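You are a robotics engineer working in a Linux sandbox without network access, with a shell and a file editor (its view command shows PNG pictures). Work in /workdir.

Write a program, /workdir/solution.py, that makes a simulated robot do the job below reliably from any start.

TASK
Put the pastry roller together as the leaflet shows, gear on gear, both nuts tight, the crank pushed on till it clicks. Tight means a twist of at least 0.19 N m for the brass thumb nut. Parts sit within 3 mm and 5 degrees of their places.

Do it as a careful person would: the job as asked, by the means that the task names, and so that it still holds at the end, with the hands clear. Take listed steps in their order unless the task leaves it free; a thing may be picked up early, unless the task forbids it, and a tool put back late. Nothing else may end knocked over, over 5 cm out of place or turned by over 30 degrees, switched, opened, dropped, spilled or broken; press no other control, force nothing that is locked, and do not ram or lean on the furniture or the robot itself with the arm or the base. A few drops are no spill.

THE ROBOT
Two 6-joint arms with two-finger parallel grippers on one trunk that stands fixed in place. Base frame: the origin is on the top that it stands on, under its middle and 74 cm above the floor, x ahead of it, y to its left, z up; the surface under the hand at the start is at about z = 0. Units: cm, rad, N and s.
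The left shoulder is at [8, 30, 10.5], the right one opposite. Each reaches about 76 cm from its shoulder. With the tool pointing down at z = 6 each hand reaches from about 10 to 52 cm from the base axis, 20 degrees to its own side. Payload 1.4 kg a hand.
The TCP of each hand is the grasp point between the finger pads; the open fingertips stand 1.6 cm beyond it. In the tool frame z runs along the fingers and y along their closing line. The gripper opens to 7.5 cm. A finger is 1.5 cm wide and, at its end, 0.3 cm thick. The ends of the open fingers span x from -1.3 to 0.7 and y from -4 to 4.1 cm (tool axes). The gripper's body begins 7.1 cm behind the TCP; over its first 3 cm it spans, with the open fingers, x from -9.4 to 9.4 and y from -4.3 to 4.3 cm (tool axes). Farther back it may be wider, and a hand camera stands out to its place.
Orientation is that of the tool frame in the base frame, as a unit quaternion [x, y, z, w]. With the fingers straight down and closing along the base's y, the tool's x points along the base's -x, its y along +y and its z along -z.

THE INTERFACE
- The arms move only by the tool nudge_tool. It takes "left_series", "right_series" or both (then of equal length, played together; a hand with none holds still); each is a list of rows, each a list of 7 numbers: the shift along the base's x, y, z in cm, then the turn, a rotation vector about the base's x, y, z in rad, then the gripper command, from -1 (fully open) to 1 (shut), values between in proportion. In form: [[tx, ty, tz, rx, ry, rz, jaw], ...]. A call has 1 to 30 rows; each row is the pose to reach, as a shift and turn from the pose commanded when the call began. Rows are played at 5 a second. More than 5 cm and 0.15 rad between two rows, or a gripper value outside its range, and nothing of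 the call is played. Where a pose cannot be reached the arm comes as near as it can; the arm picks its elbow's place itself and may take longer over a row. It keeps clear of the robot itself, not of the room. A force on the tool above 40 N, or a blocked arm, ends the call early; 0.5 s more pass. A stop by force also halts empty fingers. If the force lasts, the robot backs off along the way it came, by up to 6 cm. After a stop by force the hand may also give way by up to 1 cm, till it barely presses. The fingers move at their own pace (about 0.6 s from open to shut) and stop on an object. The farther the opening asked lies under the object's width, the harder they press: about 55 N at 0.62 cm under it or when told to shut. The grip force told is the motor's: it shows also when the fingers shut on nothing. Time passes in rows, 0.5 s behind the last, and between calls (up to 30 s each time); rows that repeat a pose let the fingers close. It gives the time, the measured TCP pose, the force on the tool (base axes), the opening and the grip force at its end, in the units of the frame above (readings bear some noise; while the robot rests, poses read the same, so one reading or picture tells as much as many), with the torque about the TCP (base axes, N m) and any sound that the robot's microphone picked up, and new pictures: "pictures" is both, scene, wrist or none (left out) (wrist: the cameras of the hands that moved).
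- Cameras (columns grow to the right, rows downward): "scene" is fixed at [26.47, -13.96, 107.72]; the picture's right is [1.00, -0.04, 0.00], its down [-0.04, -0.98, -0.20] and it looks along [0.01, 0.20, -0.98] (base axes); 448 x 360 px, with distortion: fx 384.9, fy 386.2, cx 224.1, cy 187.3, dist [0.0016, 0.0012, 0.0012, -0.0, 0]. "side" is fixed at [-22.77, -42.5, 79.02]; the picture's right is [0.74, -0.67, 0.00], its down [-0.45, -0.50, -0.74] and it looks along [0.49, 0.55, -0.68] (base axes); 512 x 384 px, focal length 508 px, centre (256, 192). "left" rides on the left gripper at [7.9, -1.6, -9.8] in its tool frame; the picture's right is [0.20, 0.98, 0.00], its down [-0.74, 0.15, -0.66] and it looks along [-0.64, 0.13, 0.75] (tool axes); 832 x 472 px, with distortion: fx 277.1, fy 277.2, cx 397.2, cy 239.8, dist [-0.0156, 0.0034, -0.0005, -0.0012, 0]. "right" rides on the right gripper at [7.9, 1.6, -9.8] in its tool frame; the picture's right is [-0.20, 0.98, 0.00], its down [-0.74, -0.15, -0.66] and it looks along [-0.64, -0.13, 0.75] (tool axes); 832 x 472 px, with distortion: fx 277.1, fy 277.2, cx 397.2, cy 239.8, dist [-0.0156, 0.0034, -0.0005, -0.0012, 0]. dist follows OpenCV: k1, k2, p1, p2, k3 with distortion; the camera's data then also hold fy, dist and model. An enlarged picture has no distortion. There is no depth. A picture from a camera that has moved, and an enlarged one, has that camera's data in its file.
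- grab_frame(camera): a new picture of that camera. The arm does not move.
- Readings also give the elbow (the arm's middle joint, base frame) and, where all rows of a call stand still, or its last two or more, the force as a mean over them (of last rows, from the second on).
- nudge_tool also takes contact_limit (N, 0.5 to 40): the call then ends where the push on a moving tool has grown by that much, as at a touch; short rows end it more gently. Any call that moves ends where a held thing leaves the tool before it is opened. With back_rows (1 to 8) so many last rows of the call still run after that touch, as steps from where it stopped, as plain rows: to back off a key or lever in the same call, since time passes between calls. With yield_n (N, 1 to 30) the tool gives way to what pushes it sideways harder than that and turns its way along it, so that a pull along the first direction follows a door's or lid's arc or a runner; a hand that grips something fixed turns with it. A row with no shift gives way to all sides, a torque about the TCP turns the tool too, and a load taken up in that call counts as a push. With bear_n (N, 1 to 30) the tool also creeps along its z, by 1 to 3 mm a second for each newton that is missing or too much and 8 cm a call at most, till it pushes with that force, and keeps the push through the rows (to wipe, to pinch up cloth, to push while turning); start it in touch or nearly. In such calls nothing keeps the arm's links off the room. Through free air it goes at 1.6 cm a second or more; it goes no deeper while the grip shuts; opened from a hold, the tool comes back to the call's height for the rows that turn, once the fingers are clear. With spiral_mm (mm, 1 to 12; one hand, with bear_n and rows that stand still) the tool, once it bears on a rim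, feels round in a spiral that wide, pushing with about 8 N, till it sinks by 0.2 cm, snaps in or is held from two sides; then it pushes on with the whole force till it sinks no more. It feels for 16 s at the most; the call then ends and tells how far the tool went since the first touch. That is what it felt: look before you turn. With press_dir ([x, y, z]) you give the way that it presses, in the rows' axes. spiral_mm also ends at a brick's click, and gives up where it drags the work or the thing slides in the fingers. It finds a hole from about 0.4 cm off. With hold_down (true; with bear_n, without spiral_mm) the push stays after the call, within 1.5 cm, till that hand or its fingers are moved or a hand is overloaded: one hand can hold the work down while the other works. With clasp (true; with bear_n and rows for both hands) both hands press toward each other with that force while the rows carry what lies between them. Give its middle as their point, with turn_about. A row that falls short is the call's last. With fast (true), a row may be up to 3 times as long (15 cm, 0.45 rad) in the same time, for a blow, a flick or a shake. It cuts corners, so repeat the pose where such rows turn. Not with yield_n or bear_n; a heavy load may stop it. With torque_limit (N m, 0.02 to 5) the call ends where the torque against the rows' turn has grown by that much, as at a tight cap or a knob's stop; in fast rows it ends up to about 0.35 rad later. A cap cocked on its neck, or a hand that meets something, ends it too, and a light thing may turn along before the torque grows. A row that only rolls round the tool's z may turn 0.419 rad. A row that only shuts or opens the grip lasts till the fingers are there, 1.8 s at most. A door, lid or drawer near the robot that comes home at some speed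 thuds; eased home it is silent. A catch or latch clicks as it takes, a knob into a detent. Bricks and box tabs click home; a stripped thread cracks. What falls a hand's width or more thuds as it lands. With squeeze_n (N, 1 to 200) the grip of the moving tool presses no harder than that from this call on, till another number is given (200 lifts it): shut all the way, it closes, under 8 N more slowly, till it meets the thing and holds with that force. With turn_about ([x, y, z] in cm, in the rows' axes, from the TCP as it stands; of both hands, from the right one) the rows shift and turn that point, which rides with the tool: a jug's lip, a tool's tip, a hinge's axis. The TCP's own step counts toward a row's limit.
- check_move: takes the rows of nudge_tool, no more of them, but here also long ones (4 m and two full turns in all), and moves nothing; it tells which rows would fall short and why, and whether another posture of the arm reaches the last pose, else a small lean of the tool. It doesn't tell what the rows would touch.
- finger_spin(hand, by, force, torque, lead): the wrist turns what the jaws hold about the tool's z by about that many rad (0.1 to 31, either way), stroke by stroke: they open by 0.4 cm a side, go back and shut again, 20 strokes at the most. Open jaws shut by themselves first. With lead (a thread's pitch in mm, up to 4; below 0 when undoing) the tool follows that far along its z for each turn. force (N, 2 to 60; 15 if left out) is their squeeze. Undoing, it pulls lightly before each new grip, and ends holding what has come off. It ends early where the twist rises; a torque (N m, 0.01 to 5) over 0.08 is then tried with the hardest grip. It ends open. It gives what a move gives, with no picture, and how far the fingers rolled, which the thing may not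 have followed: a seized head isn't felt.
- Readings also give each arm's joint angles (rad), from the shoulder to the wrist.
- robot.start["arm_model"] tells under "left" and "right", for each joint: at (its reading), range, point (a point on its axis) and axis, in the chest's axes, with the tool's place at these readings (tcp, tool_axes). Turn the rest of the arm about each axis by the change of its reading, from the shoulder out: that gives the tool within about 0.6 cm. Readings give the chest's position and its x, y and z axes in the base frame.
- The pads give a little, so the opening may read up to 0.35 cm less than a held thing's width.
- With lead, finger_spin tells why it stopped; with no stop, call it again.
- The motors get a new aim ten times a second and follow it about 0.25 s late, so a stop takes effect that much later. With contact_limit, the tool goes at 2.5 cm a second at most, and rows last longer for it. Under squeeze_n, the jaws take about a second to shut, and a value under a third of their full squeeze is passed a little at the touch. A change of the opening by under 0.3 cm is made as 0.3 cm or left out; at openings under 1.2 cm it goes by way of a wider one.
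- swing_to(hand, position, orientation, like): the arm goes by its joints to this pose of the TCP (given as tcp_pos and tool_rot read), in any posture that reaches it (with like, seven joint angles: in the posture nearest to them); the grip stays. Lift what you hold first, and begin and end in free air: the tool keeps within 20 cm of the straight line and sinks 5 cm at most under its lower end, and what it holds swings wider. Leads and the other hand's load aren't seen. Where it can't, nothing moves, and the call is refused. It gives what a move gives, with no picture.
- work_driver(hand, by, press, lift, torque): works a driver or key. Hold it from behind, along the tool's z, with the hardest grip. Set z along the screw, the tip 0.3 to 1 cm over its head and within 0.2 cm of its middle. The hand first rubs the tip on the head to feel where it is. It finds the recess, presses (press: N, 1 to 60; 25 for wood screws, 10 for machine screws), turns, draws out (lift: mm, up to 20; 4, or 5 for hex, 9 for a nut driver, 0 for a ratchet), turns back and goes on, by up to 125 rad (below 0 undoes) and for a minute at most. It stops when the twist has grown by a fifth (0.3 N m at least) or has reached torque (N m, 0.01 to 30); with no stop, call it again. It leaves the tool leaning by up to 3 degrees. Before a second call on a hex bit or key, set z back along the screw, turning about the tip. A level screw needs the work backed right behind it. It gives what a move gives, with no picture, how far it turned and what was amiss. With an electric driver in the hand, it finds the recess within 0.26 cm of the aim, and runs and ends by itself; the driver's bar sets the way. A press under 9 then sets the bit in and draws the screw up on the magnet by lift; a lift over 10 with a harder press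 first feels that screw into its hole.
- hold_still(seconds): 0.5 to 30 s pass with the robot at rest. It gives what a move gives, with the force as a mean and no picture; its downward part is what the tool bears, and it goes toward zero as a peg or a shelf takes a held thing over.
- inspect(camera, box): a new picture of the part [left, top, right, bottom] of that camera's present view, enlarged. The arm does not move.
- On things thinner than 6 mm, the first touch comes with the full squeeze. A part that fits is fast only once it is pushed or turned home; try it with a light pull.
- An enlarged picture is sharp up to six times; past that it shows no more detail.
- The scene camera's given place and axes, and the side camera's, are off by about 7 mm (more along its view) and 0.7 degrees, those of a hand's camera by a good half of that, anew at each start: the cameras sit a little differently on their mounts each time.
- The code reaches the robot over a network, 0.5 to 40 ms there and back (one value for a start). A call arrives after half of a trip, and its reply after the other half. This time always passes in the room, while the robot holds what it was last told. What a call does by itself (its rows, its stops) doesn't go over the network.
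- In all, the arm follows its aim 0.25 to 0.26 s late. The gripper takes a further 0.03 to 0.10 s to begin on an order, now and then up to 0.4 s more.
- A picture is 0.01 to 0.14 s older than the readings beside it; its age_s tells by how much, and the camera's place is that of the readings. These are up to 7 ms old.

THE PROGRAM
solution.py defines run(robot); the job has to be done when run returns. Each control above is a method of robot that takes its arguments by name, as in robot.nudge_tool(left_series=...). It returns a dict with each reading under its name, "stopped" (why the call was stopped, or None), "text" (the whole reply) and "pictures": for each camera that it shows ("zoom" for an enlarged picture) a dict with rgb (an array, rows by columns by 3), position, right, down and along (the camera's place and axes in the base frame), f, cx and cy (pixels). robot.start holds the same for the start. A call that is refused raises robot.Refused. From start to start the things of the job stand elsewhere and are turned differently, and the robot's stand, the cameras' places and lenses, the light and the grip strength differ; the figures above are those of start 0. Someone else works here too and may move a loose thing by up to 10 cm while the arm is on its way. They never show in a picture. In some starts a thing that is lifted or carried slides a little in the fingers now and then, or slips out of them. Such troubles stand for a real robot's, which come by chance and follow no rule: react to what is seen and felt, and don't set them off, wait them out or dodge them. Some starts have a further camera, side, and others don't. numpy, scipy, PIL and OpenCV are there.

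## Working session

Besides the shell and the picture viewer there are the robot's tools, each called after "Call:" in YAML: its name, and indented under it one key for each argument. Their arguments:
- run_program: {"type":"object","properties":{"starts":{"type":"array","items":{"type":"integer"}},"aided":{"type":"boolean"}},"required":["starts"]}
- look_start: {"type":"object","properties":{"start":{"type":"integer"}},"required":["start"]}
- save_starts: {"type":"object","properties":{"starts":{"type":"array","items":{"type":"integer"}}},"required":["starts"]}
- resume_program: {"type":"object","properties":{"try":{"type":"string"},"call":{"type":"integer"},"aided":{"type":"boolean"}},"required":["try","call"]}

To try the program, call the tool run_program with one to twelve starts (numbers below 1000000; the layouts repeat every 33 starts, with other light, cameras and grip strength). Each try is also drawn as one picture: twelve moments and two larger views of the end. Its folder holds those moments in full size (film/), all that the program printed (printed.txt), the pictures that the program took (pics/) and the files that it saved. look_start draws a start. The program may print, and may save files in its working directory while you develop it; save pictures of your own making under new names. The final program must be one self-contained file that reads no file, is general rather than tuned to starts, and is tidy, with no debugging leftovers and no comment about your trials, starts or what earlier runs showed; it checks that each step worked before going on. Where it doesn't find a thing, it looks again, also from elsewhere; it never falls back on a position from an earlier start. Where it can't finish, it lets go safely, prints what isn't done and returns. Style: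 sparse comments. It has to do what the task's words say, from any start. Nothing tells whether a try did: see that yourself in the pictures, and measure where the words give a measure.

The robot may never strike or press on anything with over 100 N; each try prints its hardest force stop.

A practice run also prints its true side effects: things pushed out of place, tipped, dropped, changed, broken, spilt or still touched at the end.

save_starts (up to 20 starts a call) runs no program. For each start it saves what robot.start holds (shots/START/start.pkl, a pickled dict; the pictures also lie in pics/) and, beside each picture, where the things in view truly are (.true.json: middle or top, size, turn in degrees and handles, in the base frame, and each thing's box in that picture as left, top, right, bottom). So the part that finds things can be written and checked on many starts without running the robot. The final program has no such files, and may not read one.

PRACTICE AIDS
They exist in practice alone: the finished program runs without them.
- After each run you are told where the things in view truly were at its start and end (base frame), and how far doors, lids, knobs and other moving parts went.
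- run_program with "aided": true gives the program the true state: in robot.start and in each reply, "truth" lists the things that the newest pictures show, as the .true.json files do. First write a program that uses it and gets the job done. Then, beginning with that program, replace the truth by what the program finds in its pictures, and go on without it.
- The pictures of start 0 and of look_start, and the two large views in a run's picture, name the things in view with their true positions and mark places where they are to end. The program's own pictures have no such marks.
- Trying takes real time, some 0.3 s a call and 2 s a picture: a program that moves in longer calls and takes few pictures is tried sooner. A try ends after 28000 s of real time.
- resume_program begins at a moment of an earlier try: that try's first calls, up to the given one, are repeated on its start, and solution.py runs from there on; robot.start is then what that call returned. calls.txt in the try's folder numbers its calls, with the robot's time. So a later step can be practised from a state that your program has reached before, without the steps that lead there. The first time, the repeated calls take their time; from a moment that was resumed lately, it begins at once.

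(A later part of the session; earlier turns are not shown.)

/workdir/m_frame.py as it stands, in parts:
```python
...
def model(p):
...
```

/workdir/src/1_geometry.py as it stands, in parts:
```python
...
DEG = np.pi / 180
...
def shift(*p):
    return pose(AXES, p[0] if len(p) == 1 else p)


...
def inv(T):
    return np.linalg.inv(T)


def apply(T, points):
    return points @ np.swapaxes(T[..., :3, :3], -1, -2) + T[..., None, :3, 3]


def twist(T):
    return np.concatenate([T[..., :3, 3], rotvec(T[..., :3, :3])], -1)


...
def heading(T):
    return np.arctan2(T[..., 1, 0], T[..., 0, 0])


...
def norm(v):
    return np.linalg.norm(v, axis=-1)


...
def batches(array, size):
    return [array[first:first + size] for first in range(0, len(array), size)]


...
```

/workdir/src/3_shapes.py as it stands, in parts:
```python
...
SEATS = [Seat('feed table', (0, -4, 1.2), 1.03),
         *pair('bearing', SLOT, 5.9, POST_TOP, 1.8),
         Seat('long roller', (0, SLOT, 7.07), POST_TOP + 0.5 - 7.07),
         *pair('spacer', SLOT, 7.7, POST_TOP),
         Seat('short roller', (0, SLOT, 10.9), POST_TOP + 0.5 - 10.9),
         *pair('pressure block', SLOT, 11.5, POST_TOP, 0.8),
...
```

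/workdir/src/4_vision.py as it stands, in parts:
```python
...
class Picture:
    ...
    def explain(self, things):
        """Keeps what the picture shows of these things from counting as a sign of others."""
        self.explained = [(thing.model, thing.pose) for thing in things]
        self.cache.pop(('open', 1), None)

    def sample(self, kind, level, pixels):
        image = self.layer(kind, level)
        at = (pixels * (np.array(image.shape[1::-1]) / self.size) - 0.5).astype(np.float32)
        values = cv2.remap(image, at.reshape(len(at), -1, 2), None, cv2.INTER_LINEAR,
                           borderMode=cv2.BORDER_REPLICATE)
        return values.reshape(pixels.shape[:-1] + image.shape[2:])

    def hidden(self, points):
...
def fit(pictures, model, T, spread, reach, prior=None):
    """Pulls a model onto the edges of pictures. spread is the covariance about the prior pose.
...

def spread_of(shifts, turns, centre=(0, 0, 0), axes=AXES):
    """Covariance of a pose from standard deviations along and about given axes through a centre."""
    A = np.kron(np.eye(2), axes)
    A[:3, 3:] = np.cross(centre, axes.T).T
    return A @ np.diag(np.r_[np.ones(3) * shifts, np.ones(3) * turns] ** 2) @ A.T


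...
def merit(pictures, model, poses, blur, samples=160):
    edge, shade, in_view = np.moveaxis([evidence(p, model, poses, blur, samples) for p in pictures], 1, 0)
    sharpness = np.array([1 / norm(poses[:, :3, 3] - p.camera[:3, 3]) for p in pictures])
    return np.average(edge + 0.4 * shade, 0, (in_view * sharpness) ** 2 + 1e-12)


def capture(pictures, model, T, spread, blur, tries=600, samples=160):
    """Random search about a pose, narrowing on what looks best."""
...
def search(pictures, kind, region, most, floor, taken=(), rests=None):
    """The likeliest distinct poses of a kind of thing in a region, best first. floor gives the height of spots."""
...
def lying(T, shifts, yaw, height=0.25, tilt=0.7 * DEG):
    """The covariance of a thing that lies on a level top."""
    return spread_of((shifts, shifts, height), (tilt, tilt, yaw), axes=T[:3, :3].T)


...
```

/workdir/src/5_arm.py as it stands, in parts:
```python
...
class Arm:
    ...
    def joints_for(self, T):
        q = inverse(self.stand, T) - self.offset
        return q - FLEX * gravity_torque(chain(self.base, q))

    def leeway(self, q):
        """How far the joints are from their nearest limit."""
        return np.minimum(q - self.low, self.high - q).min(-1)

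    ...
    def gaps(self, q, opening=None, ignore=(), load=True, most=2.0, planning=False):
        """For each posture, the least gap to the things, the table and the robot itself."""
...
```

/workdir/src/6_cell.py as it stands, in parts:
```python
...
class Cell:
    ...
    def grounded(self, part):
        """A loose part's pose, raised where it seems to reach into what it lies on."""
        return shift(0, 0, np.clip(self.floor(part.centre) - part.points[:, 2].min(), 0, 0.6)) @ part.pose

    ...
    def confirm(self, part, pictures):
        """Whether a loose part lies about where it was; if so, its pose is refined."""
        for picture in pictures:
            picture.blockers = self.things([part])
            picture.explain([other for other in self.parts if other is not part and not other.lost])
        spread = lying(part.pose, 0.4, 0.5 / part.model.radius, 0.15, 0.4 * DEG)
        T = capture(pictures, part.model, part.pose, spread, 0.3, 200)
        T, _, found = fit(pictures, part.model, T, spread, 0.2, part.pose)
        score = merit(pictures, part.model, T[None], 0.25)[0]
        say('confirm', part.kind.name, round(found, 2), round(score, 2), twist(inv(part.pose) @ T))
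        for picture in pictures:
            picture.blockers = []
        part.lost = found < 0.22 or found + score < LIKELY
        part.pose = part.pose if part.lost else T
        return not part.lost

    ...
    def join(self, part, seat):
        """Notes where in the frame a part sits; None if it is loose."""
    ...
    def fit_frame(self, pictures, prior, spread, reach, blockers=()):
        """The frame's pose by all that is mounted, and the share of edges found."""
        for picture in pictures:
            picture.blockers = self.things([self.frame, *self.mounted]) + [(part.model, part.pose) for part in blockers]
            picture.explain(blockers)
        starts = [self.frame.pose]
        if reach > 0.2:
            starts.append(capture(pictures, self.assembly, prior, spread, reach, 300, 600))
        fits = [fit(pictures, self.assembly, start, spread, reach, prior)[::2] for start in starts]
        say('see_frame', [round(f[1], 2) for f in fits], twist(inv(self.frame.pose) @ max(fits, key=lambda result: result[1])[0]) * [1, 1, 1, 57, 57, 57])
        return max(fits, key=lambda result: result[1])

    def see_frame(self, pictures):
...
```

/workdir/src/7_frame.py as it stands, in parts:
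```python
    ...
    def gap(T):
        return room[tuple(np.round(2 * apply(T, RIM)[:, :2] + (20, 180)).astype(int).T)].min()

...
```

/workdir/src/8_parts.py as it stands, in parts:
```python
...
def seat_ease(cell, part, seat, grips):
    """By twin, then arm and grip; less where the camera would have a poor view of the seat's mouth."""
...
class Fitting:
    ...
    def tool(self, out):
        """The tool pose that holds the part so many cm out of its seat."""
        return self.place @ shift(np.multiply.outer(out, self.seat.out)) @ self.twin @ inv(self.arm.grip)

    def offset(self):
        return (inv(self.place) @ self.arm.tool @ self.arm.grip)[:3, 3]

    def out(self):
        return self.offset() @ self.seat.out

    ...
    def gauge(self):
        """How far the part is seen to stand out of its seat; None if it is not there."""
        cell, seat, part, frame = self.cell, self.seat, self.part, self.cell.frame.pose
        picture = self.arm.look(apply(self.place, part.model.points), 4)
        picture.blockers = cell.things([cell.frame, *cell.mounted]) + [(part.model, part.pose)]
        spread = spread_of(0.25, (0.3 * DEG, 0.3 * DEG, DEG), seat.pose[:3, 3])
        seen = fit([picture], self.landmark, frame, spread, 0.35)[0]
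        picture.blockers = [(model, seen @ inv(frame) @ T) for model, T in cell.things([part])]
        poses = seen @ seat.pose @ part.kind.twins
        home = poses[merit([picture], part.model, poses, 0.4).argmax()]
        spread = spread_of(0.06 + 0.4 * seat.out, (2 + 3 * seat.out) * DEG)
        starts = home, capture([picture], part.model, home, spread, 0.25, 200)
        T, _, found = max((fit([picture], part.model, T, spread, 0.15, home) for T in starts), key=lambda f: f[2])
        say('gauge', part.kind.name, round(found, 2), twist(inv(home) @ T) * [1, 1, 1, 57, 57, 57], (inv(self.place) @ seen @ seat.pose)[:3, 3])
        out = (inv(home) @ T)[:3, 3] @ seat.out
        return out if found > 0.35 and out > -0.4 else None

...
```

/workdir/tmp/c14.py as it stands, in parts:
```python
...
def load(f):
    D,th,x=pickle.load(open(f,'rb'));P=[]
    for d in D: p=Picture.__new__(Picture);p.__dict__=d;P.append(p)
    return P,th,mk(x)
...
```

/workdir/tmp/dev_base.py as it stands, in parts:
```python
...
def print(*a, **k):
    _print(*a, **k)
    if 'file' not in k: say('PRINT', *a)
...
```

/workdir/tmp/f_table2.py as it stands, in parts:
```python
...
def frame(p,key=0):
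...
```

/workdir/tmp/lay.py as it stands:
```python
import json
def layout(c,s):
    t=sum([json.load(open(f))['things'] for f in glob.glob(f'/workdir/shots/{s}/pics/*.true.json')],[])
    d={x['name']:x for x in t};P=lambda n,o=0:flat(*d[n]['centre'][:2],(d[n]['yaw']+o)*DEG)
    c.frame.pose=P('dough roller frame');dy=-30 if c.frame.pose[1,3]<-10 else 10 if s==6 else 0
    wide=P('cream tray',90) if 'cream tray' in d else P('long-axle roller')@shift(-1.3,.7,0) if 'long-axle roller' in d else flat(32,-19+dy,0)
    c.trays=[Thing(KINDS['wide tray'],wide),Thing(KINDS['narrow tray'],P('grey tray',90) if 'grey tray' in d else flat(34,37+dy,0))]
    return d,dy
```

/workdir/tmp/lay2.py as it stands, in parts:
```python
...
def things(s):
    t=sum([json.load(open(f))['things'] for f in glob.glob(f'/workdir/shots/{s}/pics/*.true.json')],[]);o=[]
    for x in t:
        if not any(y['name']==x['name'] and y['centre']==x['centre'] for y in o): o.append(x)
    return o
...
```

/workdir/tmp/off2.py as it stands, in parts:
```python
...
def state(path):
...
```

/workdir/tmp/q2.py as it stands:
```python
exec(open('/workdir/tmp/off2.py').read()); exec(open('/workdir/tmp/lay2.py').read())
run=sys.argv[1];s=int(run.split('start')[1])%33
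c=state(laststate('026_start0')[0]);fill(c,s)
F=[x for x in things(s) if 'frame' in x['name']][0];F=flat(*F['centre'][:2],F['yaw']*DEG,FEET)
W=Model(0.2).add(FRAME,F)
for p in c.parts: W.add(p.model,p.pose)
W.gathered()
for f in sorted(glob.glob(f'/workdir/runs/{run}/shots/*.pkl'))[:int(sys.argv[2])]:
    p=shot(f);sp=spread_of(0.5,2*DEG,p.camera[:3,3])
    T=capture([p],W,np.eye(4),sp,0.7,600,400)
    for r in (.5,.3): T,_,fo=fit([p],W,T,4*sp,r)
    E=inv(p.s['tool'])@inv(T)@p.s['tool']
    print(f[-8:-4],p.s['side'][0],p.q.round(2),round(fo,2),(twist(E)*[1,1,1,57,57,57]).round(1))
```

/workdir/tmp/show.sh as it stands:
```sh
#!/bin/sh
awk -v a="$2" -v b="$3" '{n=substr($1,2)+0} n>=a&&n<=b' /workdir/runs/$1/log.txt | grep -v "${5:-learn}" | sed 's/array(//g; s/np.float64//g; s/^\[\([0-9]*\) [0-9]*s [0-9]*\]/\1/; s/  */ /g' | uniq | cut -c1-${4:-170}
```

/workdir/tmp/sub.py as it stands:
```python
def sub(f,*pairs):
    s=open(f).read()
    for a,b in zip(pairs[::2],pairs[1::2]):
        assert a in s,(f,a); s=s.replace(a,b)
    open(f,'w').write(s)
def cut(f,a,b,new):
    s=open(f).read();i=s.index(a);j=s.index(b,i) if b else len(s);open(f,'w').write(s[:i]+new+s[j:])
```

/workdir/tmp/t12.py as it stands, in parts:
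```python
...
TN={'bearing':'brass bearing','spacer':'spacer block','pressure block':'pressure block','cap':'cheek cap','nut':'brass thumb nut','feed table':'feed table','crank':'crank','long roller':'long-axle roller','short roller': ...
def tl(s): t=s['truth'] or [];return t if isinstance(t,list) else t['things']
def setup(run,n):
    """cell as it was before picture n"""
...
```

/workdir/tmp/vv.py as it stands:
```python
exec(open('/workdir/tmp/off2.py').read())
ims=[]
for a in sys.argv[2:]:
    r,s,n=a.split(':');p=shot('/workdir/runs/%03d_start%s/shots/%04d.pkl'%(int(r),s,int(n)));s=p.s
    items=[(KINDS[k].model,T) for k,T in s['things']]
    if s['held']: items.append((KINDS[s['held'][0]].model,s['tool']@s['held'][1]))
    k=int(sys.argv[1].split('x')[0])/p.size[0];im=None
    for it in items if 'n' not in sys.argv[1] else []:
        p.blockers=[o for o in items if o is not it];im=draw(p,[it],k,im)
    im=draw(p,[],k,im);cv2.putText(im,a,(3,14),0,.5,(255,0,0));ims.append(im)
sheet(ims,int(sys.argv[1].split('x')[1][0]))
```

View /workdir/tmp/a.png

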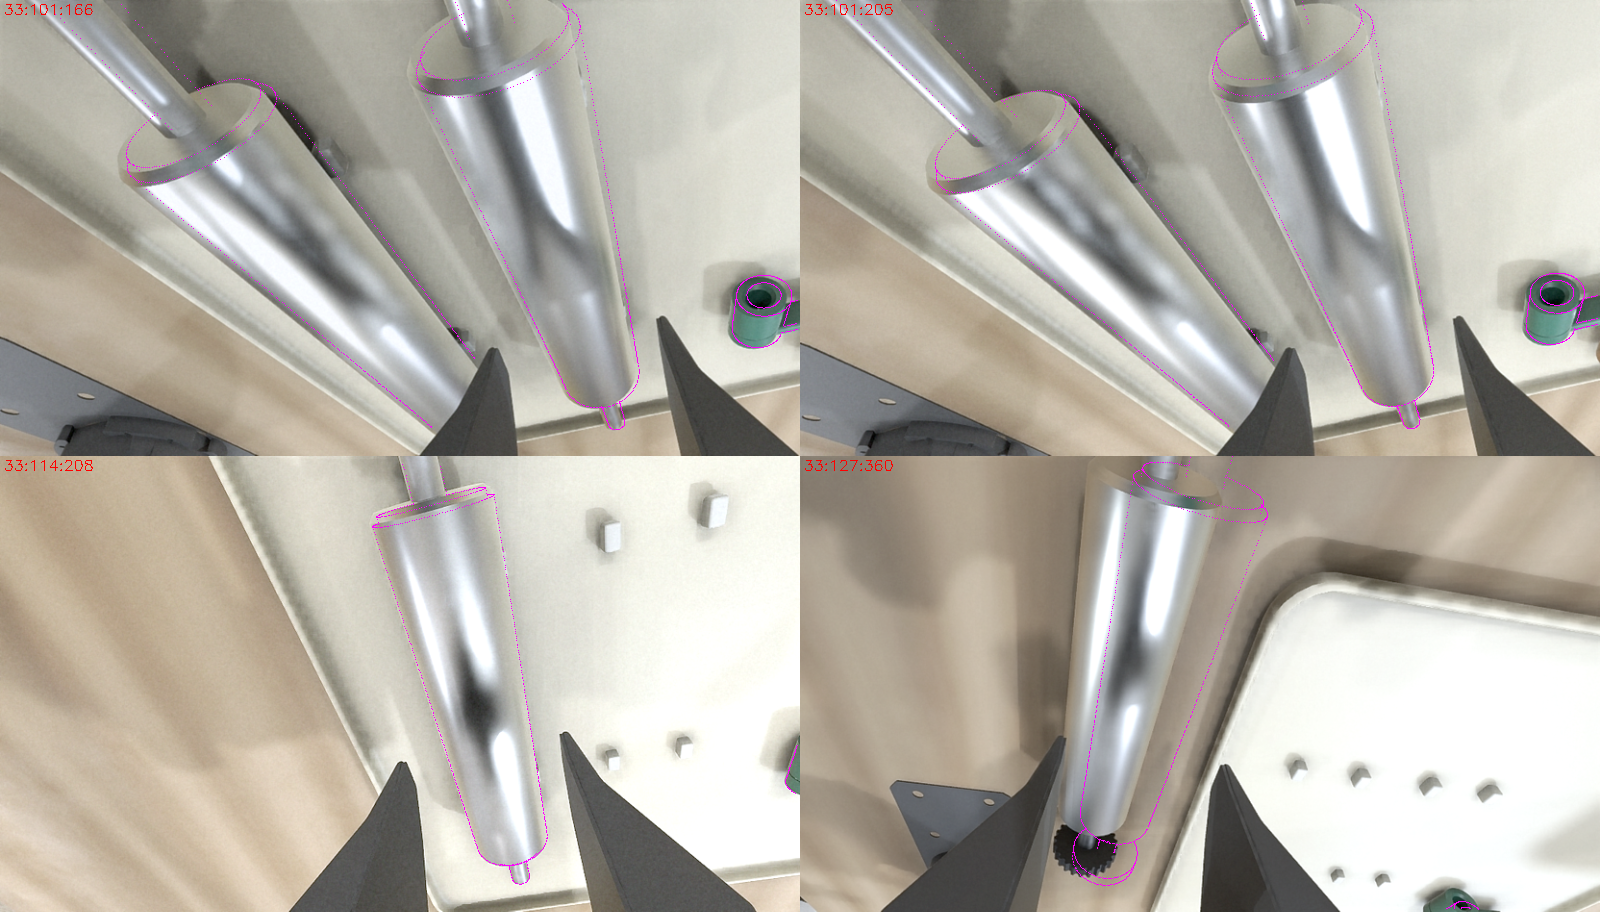

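```bash
cd /workdir && cat tmp/lay2.py && cat > tmp/r1.py <<'EOF'
exec(open('/workdir/tmp/t12.py').read().split("if __name__")[0]);exec(open('/workdir/tmp/lay2.py').read())
import re
def say(*a): pass
def cases(pat,runs):
    for r in runs:
        run=os.path.basename(r);L=[l for l in open(r+'/log.txt').read().split('\n') if 'learn' not in l and 'note' not in l]
        for a,l in zip(L,L[1:]):
            m=re.match(r'\[(\d+) \S+ \S+\] confirm (.*?) (\d\.\d+) ',l)
            if m and 'FETCH' in a and re.search(pat,m[2]): yield run,int(m[1]),m[2]
if __name__=='__main__':
  runs=sorted(glob.glob('/workdir/runs/03[0-3]_start*'));out=[]
  for run,n,name in list(cases(sys.argv[2],runs))[int(sys.argv[1])::2]:
    c,arm,p=setup(run,n);part=min((t for t in c.parts if t.kind.name==name),key=lambda t:norm(t.centre-arm.tool[:3,3]))
    T=[x for x in tl(p.s) or things(int(run.split('start')[1])%33) if x['name']==TN[name]]
    if not T: continue
    t=min(T,key=lambda x:norm(np.array(x['centre'])-part.centre))
    p.blockers=c.things([part]);p.explain([o for o in c.parts if o is not part]);pictures=[p]
    spread = lying(part.pose, 0.4, 0.5 / part.model.radius, 0.15, 0.4 * DEG)
    err=lambda T:apply(inv(T),np.array([t['centre']]))[0]-part.model.centre
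    res=[]
    for S,reach in ((capture(pictures, part.model, part.pose, spread, 0.3, 200),.2),(part.pose,.2),(part.pose,.4),(capture(pictures, part.model, part.pose, spread, 0.12, 400,400),.15)):
        T,_,found=fit(pictures, part.model, S, spread, reach, part.pose)
        res.append((found,merit(pictures, part.model, T[None], 0.25)[0],merit(pictures, part.model, T[None], 0.06,600)[0],*err(T)))
    out.append((run,n,name,bool(tl(p.s)),err(part.pose),np.array(res)))
  pickle.dump(out,open('/workdir/tmp/r1_%s.pkl'%sys.argv[1],'wb'))
EOF
cat > tmp/r2.py <<'EOF'
import pickle,numpy as np
np.set_printoptions(precision=2,suppress=True,linewidth=200)
D=pickle.load(open('/workdir/tmp/r1_0.pkl','rb'))+pickle.load(open('/workdir/tmp/r1_1.pkl','rb'))
print(len(D))
for run,n,name,aid,e0,R in sorted(D,key=lambda d:d[:2]):
    if not aid and np.linalg.norm(e0)>3: continue
    if R[0,0]<.33 or np.linalg.norm(R[0,3:5])>.45: print(run[1:].replace('_start',':'),n,name[0],e0[:2].round(1),' | '.join('%.2f %.2f %.2f (%.1f,%.1f)'%tuple(r[:5]) for r in R))
EOF
(OMP_NUM_THREADS=1 timeout 560 python tmp/r1.py 0 roller > tmp/o0.txt 2>&1 &  OMP_NUM_THREADS=1 timeout 560 python tmp/r1.py 1 roller > tmp/o1.txt 2>&1; wait); cat tmp/o0.txt | tail -5; python tmp/r2.py
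```

```text
exec(open('/workdir/tmp/lay.py').read())
def things(s):
    t=sum([json.load(open(f))['things'] for f in glob.glob(f'/workdir/shots/{s}/pics/*.true.json')],[]);o=[]
    for x in t:
        if not any(y['name']==x['name'] and y['centre']==x['centre'] for y in o): o.append(x)
    return o
NM={'brass bearing':('bearing',0),'spacer block':('spacer',0),'pressure block':('pressure block',0),'long-axle roller':('long roller',90),'short-axle roller':('short roller',90),'feed table':('feed table',0),'cheek cap':('cap',0),'crank':('crank',-90),'brass thumb nut':('nut',0)}
def mk(x):
    n,o=NM[x['name']];k=KINDS[n];T=flat(0,0,(x['yaw']+o)*DEG,.4)@k.rests[0]
    T[:2,3]=np.array(x['centre'][:2])-T[:2,:3]@k.model.centre;return Thing(k,T)
def fill(c,s):
    d,dy=layout(c,s);c.parts=[mk(x) for x in things(s) if x['name'] in NM];miss=[]
    for x in things(0):
        if x['name'] in NM:
            p=mk(x);two=p.kind.name in TRAYS['narrow tray']
            if two: p.pose=c.trays[1].pose@inv(flat(34.5,37,0))@p.pose if abs(wrap(heading(c.trays[1].pose)))<1 else c.trays[1].pose@inv(flat(34.5,37,np.pi))@p.pose
            else: p.pose=shift(0,dy,0)@p.pose
            same=[q for q in c.parts if q.kind is p.kind]
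            if len(same)<1+two and not any(norm(q.centre-p.centre)<2.5 for q in same): c.parts.append(p);miss.append(p.kind.name[:4])
    return miss

def randerr(a):
    e=ERROR_MEANS+ERROR_SIZES*np.random.normal(size=18)*.8;a.calibrate(e)
    e[6:9]-=(a.pose_at(inverse(np.eye(4),HOME))-a.base@HOME)[:3,3];return e
125
30:33 288 l [0.1 6.7] 0.11 0.73 0.54 (0.5,6.4) | 0.49 0.65 0.75 (0.0,6.8) | 0.49 0.65 0.75 (0.0,6.8) | 0.56 0.69 0.84 (0.3,6.8)
30:33 309 l [0.3 6.8] 0.56 0.70 0.79 (0.3,6.7) | 0.56 0.70 0.79 (0.3,6.7) | 0.56 0.70 0.79 (0.3,6.7) | 0.56 0.70 0.79 (0.3,6.7)
30:33 354 l [10.7 36. ] 0.56 0.58 0.62 (10.5,35.9) | 0.56 0.58 0.62 (10.5,35.9) | 0.56 0.58 0.62 (10.5,35.9) | 0.56 0.58 0.62 (10.5,35.9)
30:33 431 s [-26.8  -6.1] 0.54 0.89 0.89 (-27.0,-5.9) | 0.39 0.73 0.74 (-26.7,-5.9) | 0.53 0.89 0.89 (-27.0,-5.9) | 0.53 0.89 0.89 (-27.0,-5.9)
30:42 298 s [ 0.2 -1.4] 0.10 0.77 0.67 (1.3,-1.3) | 0.11 0.67 0.55 (0.3,-1.5) | 0.16 0.73 0.66 (0.4,-1.2) | 0.18 0.71 0.67 (0.5,-1.3)
30:47 244 l [-0.7  1.4] 0.52 0.68 0.83 (-0.1,1.2) | 0.25 0.65 0.67 (-0.8,1.3) | 0.42 0.59 0.76 (-0.6,1.2) | 0.59 0.66 0.90 (-0.4,1.2)
30:47 313 s [-0.2  1.4] 0.22 0.75 0.70 (-0.2,1.4) | 0.54 0.70 0.87 (-0.2,1.2) | 0.30 0.71 0.73 (-0.1,1.3) | 0.54 0.70 0.87 (-0.2,1.2)
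30:54 296 l [0.3 0.7] 0.60 0.83 0.91 (0.3,0.9) | 0.16 0.63 0.54 (0.3,0.7) | 0.60 0.83 0.91 (0.3,0.9) | 0.60 0.83 0.91 (0.3,0.9)
30:54 363 s [0.2 0.5] 0.48 0.85 0.89 (0.1,0.9) | 0.15 0.71 0.59 (0.2,0.6) | 0.48 0.85 0.89 (0.1,0.9) | 0.48 0.85 0.89 (0.1,0.9)
30:57 237 l [-0.5  6.4] 0.62 0.74 0.87 (-0.6,6.2) | 0.15 0.61 0.53 (-0.4,6.3) | 0.62 0.74 0.87 (-0.6,6.2) | 0.62 0.74 0.87 (-0.6,6.2)
30:57 375 s [-27.4  -9.4] 0.23 0.86 0.67 (-27.5,-8.8) | 0.22 0.83 0.66 (-27.3,-9.5) | 0.27 0.84 0.67 (-27.4,-9.4) | 0.51 0.86 0.84 (-27.3,-9.2)
30:57 388 s [-27.6  12.4] 0.10 0.74 0.54 (-28.2,10.9) | 0.10 0.58 0.62 (-27.5,12.5) | 0.11 0.59 0.63 (-27.4,12.8) | 0.09 0.69 0.67 (-27.3,12.3)
30:57 408 s [-27.5  14.6] 0.24 0.88 0.78 (-27.1,14.7) | 0.13 0.88 0.77 (-27.3,14.6) | 0.24 0.87 0.78 (-27.3,14.8) | 0.69 0.79 0.90 (-27.7,13.6)
30:6 194 l [ 0.2 -1.5] 0.57 0.78 0.84 (0.1,-1.6) | 0.57 0.78 0.84 (0.1,-1.6) | 0.57 0.78 0.84 (0.1,-1.6) | 0.57 0.78 0.84 (0.1,-1.6)
30:6 251 s [ 0.  -1.4] 0.58 0.88 0.87 (0.0,-1.8) | 0.13 0.76 0.55 (0.0,-1.4) | 0.14 0.77 0.56 (0.1,-1.5) | 0.58 0.88 0.87 (0.0,-1.8)
30:63 175 l [-0.1 -0.6] 0.16 0.54 0.41 (-0.2,0.1) | 0.16 0.35 0.34 (-0.2,-0.6) | 0.12 0.39 0.39 (-0.2,-0.5) | 0.52 0.58 0.66 (-0.2,0.4)
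30:63 245 s [0.2 0.3] 0.53 0.72 0.86 (0.1,0.5) | 0.15 0.71 0.60 (0.1,0.4) | 0.53 0.72 0.86 (0.1,0.5) | 0.52 0.72 0.86 (0.1,0.5)
31:12 208 l [-0.1 -0.2] 0.24 0.67 0.70 (-0.2,-0.2) | 0.45 0.68 0.86 (-0.2,-0.1) | 0.45 0.68 0.86 (-0.2,-0.1) | 0.45 0.68 0.86 (-0.2,-0.1)
31:27 134 l [-0.3 -0. ] 0.30 0.61 0.65 (0.2,0.1) | 0.50 0.67 0.85 (-0.4,-0.1) | 0.50 0.67 0.85 (-0.4,-0.1) | 0.50 0.67 0.85 (-0.4,-0.1)
31:27 194 s [-0.2 -0. ] 0.15 0.76 0.60 (-0.2,0.6) | 0.39 0.71 0.83 (-0.2,-0.1) | 0.39 0.71 0.83 (-0.2,-0.1) | 0.39 0.71 0.83 (-0.2,-0.1)
31:30 165 l [0.3 0. ] 0.38 0.77 0.78 (0.6,-0.1) | 0.49 0.82 0.88 (0.1,-0.1) | 0.49 0.82 0.88 (0.1,-0.1) | 0.49 0.82 0.88 (0.1,-0.1)
31:33 266 l [-0.  -1.1] 0.16 0.57 0.45 (-0.2,-0.4) | 0.13 0.41 0.36 (-0.1,-0.9) | 0.12 0.31 0.32 (-0.2,-1.2) | 0.44 0.58 0.66 (-0.2,-0.0)
32:13 203 l [-0.2 -1. ] 0.16 0.64 0.52 (-0.3,-0.5) | 0.12 0.42 0.34 (-0.2,-0.9) | 0.10 0.34 0.32 (-0.2,-1.3) | 0.55 0.64 0.71 (-0.1,0.0)
32:13 219 l [ 0.  -0.1] 0.29 0.76 0.65 (-0.0,-0.2) | 0.47 0.74 0.79 (0.0,-0.0) | 0.47 0.74 0.79 (0.0,-0.0) | 0.47 0.74 0.79 (0.0,-0.0)
32:21 492 s [-0.1  0.1] 0.24 0.80 0.75 (0.0,0.3) | 0.54 0.78 0.88 (0.0,0.1) | 0.54 0.78 0.88 (0.0,0.1) | 0.54 0.78 0.88 (0.0,0.1)
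32:32 200 l [-0.6 -0.4] 0.15 0.74 0.64 (-0.1,-0.3) | 0.12 0.53 0.51 (-0.6,-0.4) | 0.15 0.56 0.59 (-0.7,-0.3) | 0.61 0.71 0.89 (0.1,0.0)
32:7 279 l [-0.6 -0.2] 0.44 0.74 0.88 (-0.5,-0.0) | 0.44 0.74 0.88 (-0.5,-0.0) | 0.43 0.74 0.88 (-0.5,-0.0) | 0.44 0.75 0.85 (-0.5,-0.0)
32:7 367 s [-0.7 -0.2] 0.50 0.78 0.86 (-0.5,-0.0) | 0.50 0.78 0.86 (-0.5,-0.0) | 0.50 0.78 0.86 (-0.5,-0.0) | 0.50 0.78 0.86 (-0.5,-0.0)
33:101 129 l [ 0.1 -0.1] 0.13 0.59 0.54 (0.1,0.2) | 0.59 0.64 0.85 (0.0,0.0) | 0.59 0.64 0.85 (0.0,0.0) | 0.59 0.64 0.85 (0.0,0.0)
33:101 147 l [-0.  0.] 0.12 0.59 0.54 (0.3,0.1) | 0.60 0.65 0.87 (0.1,0.0) | 0.60 0.65 0.87 (0.1,0.0) | 0.60 0.65 0.87 (0.1,0.0)
33:101 166 l [-0.  -0.2] 0.11 0.66 0.52 (0.5,-0.7) | 0.60 0.64 0.86 (0.1,0.0) | 0.60 0.64 0.86 (0.1,0.0) | 0.60 0.64 0.86 (0.1,0.0)
33:101 187 l [ 0.1 -0.1] 0.18 0.64 0.60 (1.0,0.2) | 0.60 0.66 0.87 (0.1,0.0) | 0.60 0.66 0.87 (0.1,0.0) | 0.60 0.66 0.87 (0.1,0.0)
33:101 205 l [ 0.1 -0.1] 0.10 0.70 0.54 (0.7,-0.6) | 0.60 0.65 0.87 (0.1,0.0) | 0.60 0.65 0.87 (0.1,0.0) | 0.60 0.65 0.87 (0.1,0.0)
33:101 222 l [ 0.2 -0.2] 0.39 0.60 0.63 (0.9,0.1) | 0.09 0.50 0.44 (0.1,-0.1) | 0.43 0.55 0.71 (0.2,0.1) | 0.57 0.64 0.84 (-0.1,0.1)
33:102 290 s [-0.1  0.1] 0.29 0.68 0.67 (0.1,0.3) | 0.21 0.69 0.66 (-0.1,0.1) | 0.29 0.69 0.69 (-0.1,0.3) | 0.34 0.74 0.76 (-0.3,0.3)
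33:114 208 s [-0.2 -0.1] 0.15 0.61 0.57 (0.9,0.0) | 0.54 0.70 0.85 (-0.1,-0.1) | 0.54 0.70 0.85 (-0.1,-0.1) | 0.54 0.70 0.85 (-0.1,-0.1)
33:127 346 s [-0.1 -0.6] 0.30 0.72 0.72 (0.2,-0.1) | 0.11 0.57 0.54 (-0.0,-0.6) | 0.11 0.57 0.54 (-0.0,-0.6) | 0.28 0.71 0.75 (0.2,-0.2)
```

```bash
cd /workdir/tmp && cat > ed.py <<'EOF'
from sub import *
sub('../src/6_cell.py', """        T = capture(pictures, part.model, part.pose, spread, 0.3, 200)
        T, _, found = fit(pictures, part.model, T, spread, 0.2, part.pose)
""", """        starts = [capture(pictures, part.model, part.pose, spread, blur, 400, 400) for blur in (0.3, 0.12)]
        T, found = best_fit(pictures, part.model, starts, spread, 0.17, part.pose)
""",
"""        fits = [fit(pictures, self.assembly, start, spread, reach, prior)[::2] for start in starts]
        say('see_frame', [round(f[1], 2) for f in fits], twist(inv(self.frame.pose) @ max(fits, key=lambda result: result[1])[0]) * [1, 1, 1, 57, 57, 57])
        return max(fits, key=lambda result: result[1])
""", """        T, found = best_fit(pictures, self.assembly, starts, spread, reach, prior)
        say('see_frame', [round(found, 2)], twist(inv(self.frame.pose) @ T) * [1, 1, 1, 57, 57, 57])
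        return T, found
""")
sub('../src/8_parts.py', """        T, _, found = max((fit([picture], part.model, T, spread, 0.15, home) for T in starts), key=lambda f: f[2])
""", """        T, found = best_fit([picture], part.model, starts, spread, 0.15, home)
""")
sub('../src/4_vision.py', """def spread_of(""", '''def best_fit(pictures, model, starts, spread, reach, prior):
    """The pose and the share of edges found, from the start that leads to the most."""
    return max((fit(pictures, model, T, spread, reach, prior)[::2] for T in starts), key=lambda result: result[1])


def spread_of(''',
"""        values = cv2.remap(image, at.reshape(len(at), -1, 2), None, cv2.INTER_LINEAR,
                           borderMode=cv2.BORDER_REPLICATE)
        return values.reshape(pixels.shape[:-1] + image.shape[2:])
""", """        values = [cv2.remap(image, some[None], None, cv2.INTER_LINEAR, borderMode=cv2.BORDER_REPLICATE)[0]
                  for some in batches(at.reshape(-1, 2), 30000)]
        return np.concatenate(values).reshape(pixels.shape[:-1] + image.shape[2:])
""")
EOF
python ed.py; cd ..; for s in 109 110 123; do echo "== $s"; tmp/show.sh 033_start$s 100 2000 200 'learn\|ALL\|saved\|see_frame' | grep -B3 -A2 "Mishap" | grep -v "^--" | cut -c1-200 | head -34; done
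```

```text
== 109
210 gauge spacer 0.63 [-0.03 0.1 0.13 0.31 0.04 0.15] [ 0.11 -0.02 -0.06]
210 FETCH spacer left [0. 0.03 3.28] [ 0. 0.17 -0.98] [0. 0. 0.] ([32.93, 42.08]), (23.497349908064898))
212 confirm spacer 0.06 0.37 [ 0.77 -0.8 0.03 0. -0. 0.04]
212 PRINT Mishap: the spacer is not where it was.
223 confirm pressure block 0.68 0.58 [-0.01 -0.05 0.11 0. 0. -0. ]
223 confirm pressure block 0.74 0.79 [-0.02 -0.07 0.05 -0. 0. -0. ]
223 found spacer [([22.67, 38.84, 1.72]), [-1., 0., -0.]), 1.25), ([22.69, 38.84, 1.73]), [-1., -0., -0.]), 1.24), ([22.68, 38.84, 1.71]), [-1., -0., 0.]), 1.06), ([22.41, 38.3 , 1.54]), [ 0., 1., -0.
229 found spacer [([22.68, 38.85, 1.71]), [-1., -0., -0.]), 1.54), ([22.68, 38.85, 1.71]), [-1., -0., -0.]), 1.54), ([22.68, 38.84, 1.71]), [-1., 0., 0.]), 1.29), ([22.59, 38.21, 1.36]), [-0. , 1. , -
229 PRINT Mishap: the spacer could not be turned upright.
241 confirm pressure block 0.76 0.91 [ 0.1 0.01 -0.01 -0. -0. -0. ]
241 found spacer [([22.65, 38.91, 1.7 ]), [-1., -0., 0.]), 1.35), ([22.46, 38.98, 1.4 ]), [-1., 0., -0.]), 0.98), ([22.51, 38.98, 1.41]), [-1., 0., 0.]), 0.92), ([22.69, 38.74, 1.8 ]), [ 0., -0., -1.]
== 110
380 gauge pressure block 0.71 [ 0.05 -0.02 0.01 -0.58 -0.44 -0.02] [-0.02 -0.1 0.06]
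380 FETCH pressure block left [-0. -0.07 2.23] [ 0. 0.17 -0.98] [0. 0. 0.] ([41.98, 5.98]), (-49.03695320504945))
383 confirm pressure block 0.01 0.05 [-0.35 0.08 -0.01 0. -0. 0.51]
383 PRINT Mishap: the pressure block is not where it was.
393 found pressure block [([27.77, 28.4 , 1.07]), [-0., 0., 1.]), 1.55), ([27.77, 28.4 , 1.07]), [-0., -0., 1.]), 1.55), ([27.77, 28.4 , 1.07]), [0., 0., 1.]), 1.54), ([27.77, 28.38, 1.63]), [-1., 0.,
400 found pressure block [([27.78, 28.32, 1.17]), [-0., 0., 1.]), 1.51), ([27.78, 28.32, 1.17]), [-0., 0., 1.]), 1.51), ([27.78, 28.32, 1.17]), [-0., 0., 1.]), 1.51), ([27.79, 27.65, 1.36]), [-1. , -0
400 PRINT Mishap: no hand can bring the pressure block to its place.
411 confirm nut 0.72 1.07 [ 0.12 -0.09 -0.11 0.01 0. 0.01]
411 found pressure block [([27.73, 28.3 , 0.97]), [-0., 0., 1.]), 1.73), ([27.73, 28.31, 0.97]), [-0., -0., 1.]), 1.73), ([27.73, 28.31, 0.97]), [-0., 0., 1.]), 1.73), ([27.73, 28.72, 2.28]), [-1., -0
415 found pressure block [([27.82, 28.35, 1.15]), [0., 0., 1.]), 1.23), ([28.22, 28.37, 2.19]), [0.1, 1. , 0.1]), 0.97), ([28.05, 28.33, 1.9 ]), [0.1, 1. , 0. ]), 0.95), ([27.75, 28.11, 1.08]), [0.1, 
415 PRINT Mishap: no hand can bring the pressure block to its place.
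424 confirm nut 0.7 1.08 [-0.01 0.22 0.33 0. 0. 0.04]
424 found pressure block [([27.82, 28.45, 1.16]), [ 0., -0., 1.]), 1.59), ([27.81, 28.45, 1.16]), [ 0., -0., 1.]), 1.59), ([27.81, 28.44, 1.17]), [0., 0., 1.]), 1.58), ([27.71, 27.79, 1.72]), [-0., 1.
430 found pressure block [([27.79, 28.4 , 1.27]), [0., 0., 1.]), 1.53), ([27.79, 28.4 , 1.27]), [0., 0., 1.]), 1.53), ([27.79, 28.4 , 1.27]), [0., 0., 1.]), 1.53), ([27.76, 28.2 , 1.73]), [-1. , 0.1, 
430 PRINT Mishap: no hand can bring the pressure block to its place.
440 confirm nut 0.68 1.02 [ 0.04 -0.08 -0.19 0. 0. 0.04]
440 found pressure block [([27.81, 28.39, 0.98]), [0., 0., 1.]), 1.46), ([27.81, 28.39, 0.98]), [0., 0., 1.]), 1.46), ([27.81, 28.39, 0.98]), [0., 0., 1.]), 1.46), ([27.8 , 28.64, 1.39]), [-1., -0., -
446 found pressure block [([27.8 , 28.35, 1.17]), [-0., -0., 1.]), 1.25), ([27.27, 28.39, 1.96]), [-0.1, 1. , -0.1]), 0.91), ([27.76, 28.11, 1.01]), [0. , 0.1, 1. ]), 0.9), ([27.41, 28.39, 2. ]), [ 0.
446 PRINT Mishap: no hand can bring the pressure block to its place.
455 confirm nut 0.62 1.14 [-0.13 0.02 0.23 -0. 0. 0.07]
455 found pressure block [([27.76, 28.38, 1.15]), [-0., 0., 1.]), 1.41), ([27.76, 28.38, 1.15]), [0., 0., 1.]), 1.41), ([27.76, 28.38, 1.15]), [0., 0., 1.]), 1.41), ([27.8 , 28.03, 1.6 ]), [-1., -0., 
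730 see_held 0.15 0.61 [ 0.11 -0.06 0.01 0.15 0.03 0.43] 235
731 note 7 1.9 ['stopped in row 5 (left hand): the held thing left the tool; the commanded pose is now the measured one'] {'stopped in row 5 (left hand)': 'the held thing left the tool; the commanded 
731 ! nudge_tool stopped in row 5 (left hand): the held thing left the tool; the commanded pose is now the measured one []
731 PRINT Mishap: the crank slipped from the fingers.
744 found crank [([ 38.32, -13.66, 1.17]), [0., 0., 1.]), 1.4)]
749 found crank [([ 38.2 , -13.88, 1.34]), [-0., 0., 1.]), 1.31)]
== 123
405 seated 0.0
406 after [-0.01 0.06 0.05] [1.8, -4.8, 2.5]
409 gauge cap 0.68 [-0.05 0.03 -0.01 -0.11 0.24 -0.17] [0.01 0.09 0.14]
409 PRINT Mishap: no hand can bring the cap to its place.
421 found cap [([41.41, 43.67, 1.01]), [-0., 0., 1.]), 1.69), ([41.41, 43.67, 1.01]), [-0., 0., 1.]), 1.69), ([41.41, 43.67, 1.01]), [-0., 0., 1.]), 1.69), ([41.41, 43.67, 1.01]), [-0., 0., 1.]), 1.69
426 found cap [([41.53, 43.6 , 0.85]), [0., 0., 1.]), 1.45), ([41.53, 43.6 , 0.85]), [0., 0., 1.]), 1.45), ([41.53, 43.6 , 0.85]), [0., 0., 1.]), 1.45), ([41.52, 43.64, 0.85]), [-0.1, 0. , 1. ]), 1.31
506 gauge nut 0.59 [-0.04 -0. -0.02 -1.11 0.48 -0. ] [ 0.18 -0. -0. ]
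508 tight 11.459155902616475 [-0.1, -0.18, 0.52] 2.43
509 tight 13.178029288008958 [0.08, -0.12, 0.66] 2.43
513 PRINT Mishap: no hand can bring the nut to its place.
523 found nut [([38.06, 31.25, 1.11]), [-0., 0., 1.]), 1.31), ([38.07, 31.25, 1.12]), [-0., -0., 1.]), 1.3), ([38.07, 31.26, 1.12]), [-0., 0., 1.]), 1.29), ([37.97, 30.77, 1.2 ]), [-0. , 0.6, 0.8]), 1
528 found nut [([38.21, 31.22, 0.76]), [0.1, 0.1, 1. ]), 1.71), ([38.21, 31.22, 0.77]), [0.1, 0.1, 1. ]), 1.71), ([38.12, 31.14, 0.8 ]), [-0., 0., 1.]), 1.63), ([38.21, 31.32, 0.91]), [0.1, 0.3, 1. ])
```

```bash
cd /workdir && cat > tmp/p1.py <<'EOF'
exec(open('/workdir/tmp/off2.py').read())
def say(*a): pass
for a in sys.argv[1:]:
    r,s,n,k=a.split(':');c=state('/workdir/runs/%03d_start%s/state_%s.pkl'%(int(r),s,n));seat=SEATS[int(k)]
    print(a,[x.offset.round(2) for x in c.arms])
    parts=[p for p in c.parts if p.kind is seat.kind and p.seat is None]
    for p in parts: p.lost=False
    part=parts[0];G=part.kind.grips;print(part.centre,heading(part.pose)/DEG)
    se=seat_ease(c,part,seat,G).max(0).reshape(2,-1)
    for i,arm in enumerate(c.arms):
        T=c.grounded(part)@G;q=arm.joints_for(T);q2=arm.joints_for(shift(0,0,4)@T)
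        print(arm.side,'seat',se[i].round(1))
        if arm.leeway(q).max()<0: continue
        print(' lee',np.minimum(arm.leeway(q),arm.leeway(q2)).round(2));print(' gap',arm.gaps(q,part.kind.width+1.5,[part],False,.7,True).round(2));print(' gap.8',arm.gaps(q,part.kind.width+.8,[part],False,.7,True).round(2))
EOF
ls runs/033_start110/state* runs/033_start123/state* | sed 's/.*state_//; s/.pkl//' | tr '\n' ' '; OMP_NUM_THREADS=1 python tmp/p1.py 33:110:401:8 33:123:409:10 33:123:513:12
```

```text
145 174 209 246 267 289 322 344 380 384 401 416 431 447 491 512 531 600 710 732 74 169 191 214 235 272 293 313 334 355 388 409 410 446 513 514 596 75 33:110:401:8 [array([ 0.  ,  0.01, -0.  , -0.04,  0.  ,  0.02]), array([ 0.  ,  0.01,  0.  ,  0.02, -0.01, -0.  ])]
[27.78  28.322  1.174] 89.21783081143438
left seat [-0.   0.  -0.1 -inf -inf -inf -inf -inf -0.   0.  -0.1 -inf -inf -inf -inf -inf]
 lee [-1.02 -1.01 -1.   -0.99 -0.98 -0.97 -0.95 -0.94  0.44  0.59  0.56  0.41  0.27  0.12 -0.03 -0.17]
 gap [-0.14 -0.14 -0.13 -0.09 -0.19 -0.19 -0.21 -3.19 -0.14 -0.14 -0.12 -0.09 -0.12 -0.2  -0.27 -0.28]
 gap.8 [ 0.05  0.07  0.08  0.07  0.05  0.03 -0.21 -3.19  0.03  0.04  0.06  0.07  0.07  0.05  0.02 -0.07]
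right seat [-0.1  1.4 -inf -inf -inf -inf -inf -inf -0.1  1.4 -inf -inf -inf -inf -inf -inf]
33:123:409:10 [array([ 0.02,  0.01, -0.01, -0.06, -0.04, -0.08]), array([ 0.01,  0.  , -0.  , -0.04, -0.01, -0.03])]
[41.643 43.556  0.001] 89.44682157937356
left seat [ 1.4  1.6  1.3 -inf -inf -inf -inf  1.4  1.6  1.3 -inf -inf -inf -inf]
 lee [-0.78 -0.73 -0.69 -0.66 -0.63 -0.61 -0.61  0.95  0.7   0.46  0.21 -0.07 -2.18 -2.29]
 gap [-2.69 -0.36 -0.06 -0.03 -0.12 -0.2  -0.19 -0.09 -0.11 -0.08 -0.03 -0.11 -0.19  0.7 ]
 gap.8 [-2.69 -0.36 -0.05 -0.02 -0.05 -0.13 -0.2  -0.06 -0.07 -0.05 -0.02 -0.05 -0.12  0.7 ]
right seat [-inf -inf -inf -inf -inf -inf -inf -inf -inf -inf -inf -inf -inf -inf]
33:123:513:12 [array([ 0.02,  0.01, -0.01, -0.06, -0.04, -0.08]), array([ 0.01,  0.  , -0.  , -0.04, -0.01, -0.03])]
[38.12  30.7    0.246] -6.072070413827357
left seat [1.6 1.6 1.6 1.6 1.6 1.6 1.6 1.6 1.6 1.6 1.6 1.6]
 lee [ 0.63  0.61  0.53  0.4   0.1  -0.43 -0.94 -0.76 -0.24  0.3   0.47  0.58]
 gap [-0.1  -0.1  -0.1  -0.1  -0.1  -0.1  -0.1  -0.1  -0.11 -0.1  -0.1  -0.1 ]
 gap.8 [-0.1 -0.1 -0.1 -0.1 -0.1 -0.1 -0.1 -0.1 -0.1 -0.1 -0.1 -0.1]
right seat [-inf -inf -inf -inf -inf -inf -inf -inf -inf -inf -inf -inf]
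```

```bash
cd /workdir && OMP_NUM_THREADS=1 python tmp/q2.py 033_start123 24; tmp/show.sh 033_start123 0 70 120 | grep -E "found|tray" | head -12; tmp/show.sh 033_start109 100 213 120 | grep -E "FETCH|confirm"; ls runs/033_start109/shots | awk '$1+0>100 && $1+0<225' | tr '\n' ' '
```

```text
0006 l [ 1.13 -0.37  0.21  1.22 -0.36  1.02] 0.0 [0. 0. 0. 0. 0. 0.]
0008 l [ 1.13 -0.37  0.21  1.22 -0.36  1.02] 0.09 [ 0.2 -1.1  1.1 -0.3 -1.7 -0.3]
0011 l [-1.03 -0.44  0.01  1.37  0.49 -1.79] 0.56 [ 0.5 -1.  -1.   2.4  2.4 -7.3]
0013 l [-0.66 -0.3  -0.12  1.17 -0.35 -1.23] 0.49 [ 0.4 -1.3 -1.   4.3  0.6 -4. ]
0016 r [-1.36 -0.19  0.1   1.42  0.52 -1.4 ] 0.0 [-0.  0.  0.  0.  0. -0.]
0018 r [-1.36 -0.19  0.1   1.42  0.52 -1.4 ] 0.12 [-1.1  0.2 -1.  -1.9  0.1 -3.9]
0021 r [ 0.3  -0.35 -0.09  1.39  0.2   1.21] 0.4 [ 0.5  0.4 -0.8 -1.1 -0.9 -1.9]
0023 r [ 0.4   0.02 -0.44  1.27  0.42  1.6 ] 0.44 [ 0.8  0.1 -0.7 -1.5 -0.5 -2.6]
0027 l [-1.09  0.23 -0.13  1.2   0.65  1.35] 0.48 [-0.3  0.1  0.1  0.5  0.6 -0.4]
0030 l [-0.33 -0.34  0.33  1.41 -0.87  0.49] 0.46 [-0.2 -0.1  0.1 -0.1 -0.2 -0. ]
0033 l [ 0.11  0.14 -0.03  1.26 -0.71 -1.71] 0.47 [ 0.2  0.   0.1  0.1  0.1 -0.2]
0036 l [-0.37 -0.47  0.6   0.7  -0.49  1.89] 0.42 [ 0.1  0.2  0.1 -0.1  0.3 -0.4]
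0041 r [ 1.29  0.5  -0.5   1.08 -0.6  -1.75] 0.57 [ 0.  -0.  -0.  -0.  -0.9 -0.5]
0044 r [ 1.16  0.3  -0.31  0.99 -0.29  1.5 ] 0.47 [ 0.  -0.1 -0.  -0.1  0.5 -0.3]
0047 r [ 1.22 -0.42  0.66  0.37 -0.83 -1.23] 0.3 [ 0.3  0.4  0.1  0.6 -0.5  0.7]
0049 r [ 0.88 -0.15  0.5   0.31  0.26 -1.86] 0.59 [ 0.   0.  -0.   0.  -0.2 -0.2]
0052 r [ 1.12 -0.45  0.7   0.41  0.48  0.66] 0.5 [ 0.1 -0.1 -0.1 -0.2  0.1 -0.2]
0055 l [ 1.17 -0.46  0.15  1.2  -0.9  -1.4 ] 0.58 [ 0.2  0.  -0.3  1.   0.1  0.4]
0058 l [ 0.15 -0.24 -0.08  1.4   0.1   1.88] 0.6 [-0.2  0.  -0.2 -0.4  0.4  0.1]
0060 l [-0.93 -0.34  0.23  1.32  0.82  1.74] 0.6 [-0.2  0.1 -0.1  0.2  0.1 -0. ]
0062 l [-0.77  0.19 -0.28  1.43  0.68  1.94] 0.61 [-0.3  0.1 -0.2  0.1  0.1 -0.1]
0067 r [-1.05 -0.28  0.45  1.17  1.01  1.39] 0.41 [ 0.1 -0.1 -0.  -0.3  0.6  0.1]
0070 r [ 1.16 -0.39 -0.02  1.29 -0.45  1.71] 0.48 [-0.1 -0.1 -0.   0.1  0.1  0.1]
0072 r [-0.67 -0.6   0.91  0.81  0.29  1.66] 0.38 [-0.3 -0.8 -0.5 -3.9  1.8  1. ]
58 tray ([34.32, 36.7 , 0.39]), (1.28))
58 found cap [([41.16, 37.59, 0.58]), [-0., -0., 1.]), 1.34)]
58 found cap [([41.16, 37.59, 0.58]), [-0., 0., 1.]), 1.35)]
58 found pressure block [([30.72, 30.36, 0.37]), [-0., -0., 1.]), 1.18)]
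58 found spacer [([23.87, 36.91, 1.66]), [ 0., -0., 1.]), 1.09)]
58 found bearing [([30.78, 43.34, 0.86]), [ 0., -0., 1.]), 0.99)]
58 found nut [([38.12, 30.7 , 0.25]), [-0., 0., 1.]), 1.35)]
58 found nut [([44.38, 31.04, 1.06]), [0., 0., 1.]), 1.29)]
62 found bearing [([31.03, 43.69, 1.32]), [-0., -0., 1.]), 1.29)]
62 found bearing [([24.21, 43.74, 1.25]), [0., 0., 1.]), 1.27)]
70 tray ([ 32.35, -18.39, 0.45]), (1.14))
70 found short roller [([ 24.18, -16.95, 2.22]), [-0., -0., 1.]), 1.09)]
104 FETCH feed table left [ 3. -0. 7.17] [-0.5 0. -0.87] [ 0. 0. 180.] False
106 confirm feed table 0.55 0.98 [0.09 0.12 0.04 0.01 0. 0. ]
125 FETCH bearing left [0. 0.63 2.1 ] [-0. -0. -1.] [0. 0. 0.] False
127 confirm bearing 0.63 0.61 [ 0.08 0.09 -0.03 0. -0. 0.01]
146 FETCH bearing left [0. 0.8 2.08] [-0. -0.17 -0.98] [0. 0. 0.] False
148 confirm bearing 0.67 0.69 [ 0. 0.12 0.15 0.01 -0. 0.02]
165 FETCH long roller right [-0.17 0. 0.58] [ 0.17 0. -0.98] [10. 0. 0.] False
168 confirm long roller 0.6 0.7 [-0.06 -0.05 0.32 -0. -0. 0. ]
190 FETCH spacer left [0. 0.37 3.28] [-0. -0.17 -0.98] [0. 0. 0.] False
193 confirm spacer 0.72 0.93 [-0.03 0.09 0.3 -0. 0. 0.01]
210 FETCH spacer left [0. 0.03 3.28] [ 0. 0.17 -0.98] [0. 0. 0.] ([32.93, 42.08]), (23.497349908064898))
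212 confirm spacer 0.06 0.37 [ 0.77 -0.8 0.03 0. -0. 0.04]
0104.pkl 0106.pkl 0110.pkl 0114.pkl 0115.pkl 0117.pkl 0125.pkl 0127.pkl 0132.pkl 0136.pkl 0137.pkl 0139.pkl 0146.pkl 0148.pkl 0151.pkl 0155.pkl 0156.pkl 0158.pkl 0165.pkl 0168.pkl 0172.pkl 0176.pkl 0177.pkl 0179.pkl 0190.pkl 0193.pkl 0196.pkl 0200.pkl 0201.pkl 0203.pkl 0210.pkl 0212.pkl 0218.pkl 0221.pkl 0223.pkl 
```

```bash
cd /workdir && OMP_NUM_THREADS=1 python tmp/vv.py 520x3n 33:109:127 33:109:148 33:109:193 33:109:196 33:109:212 33:109:223
```

```text
(no output)
```

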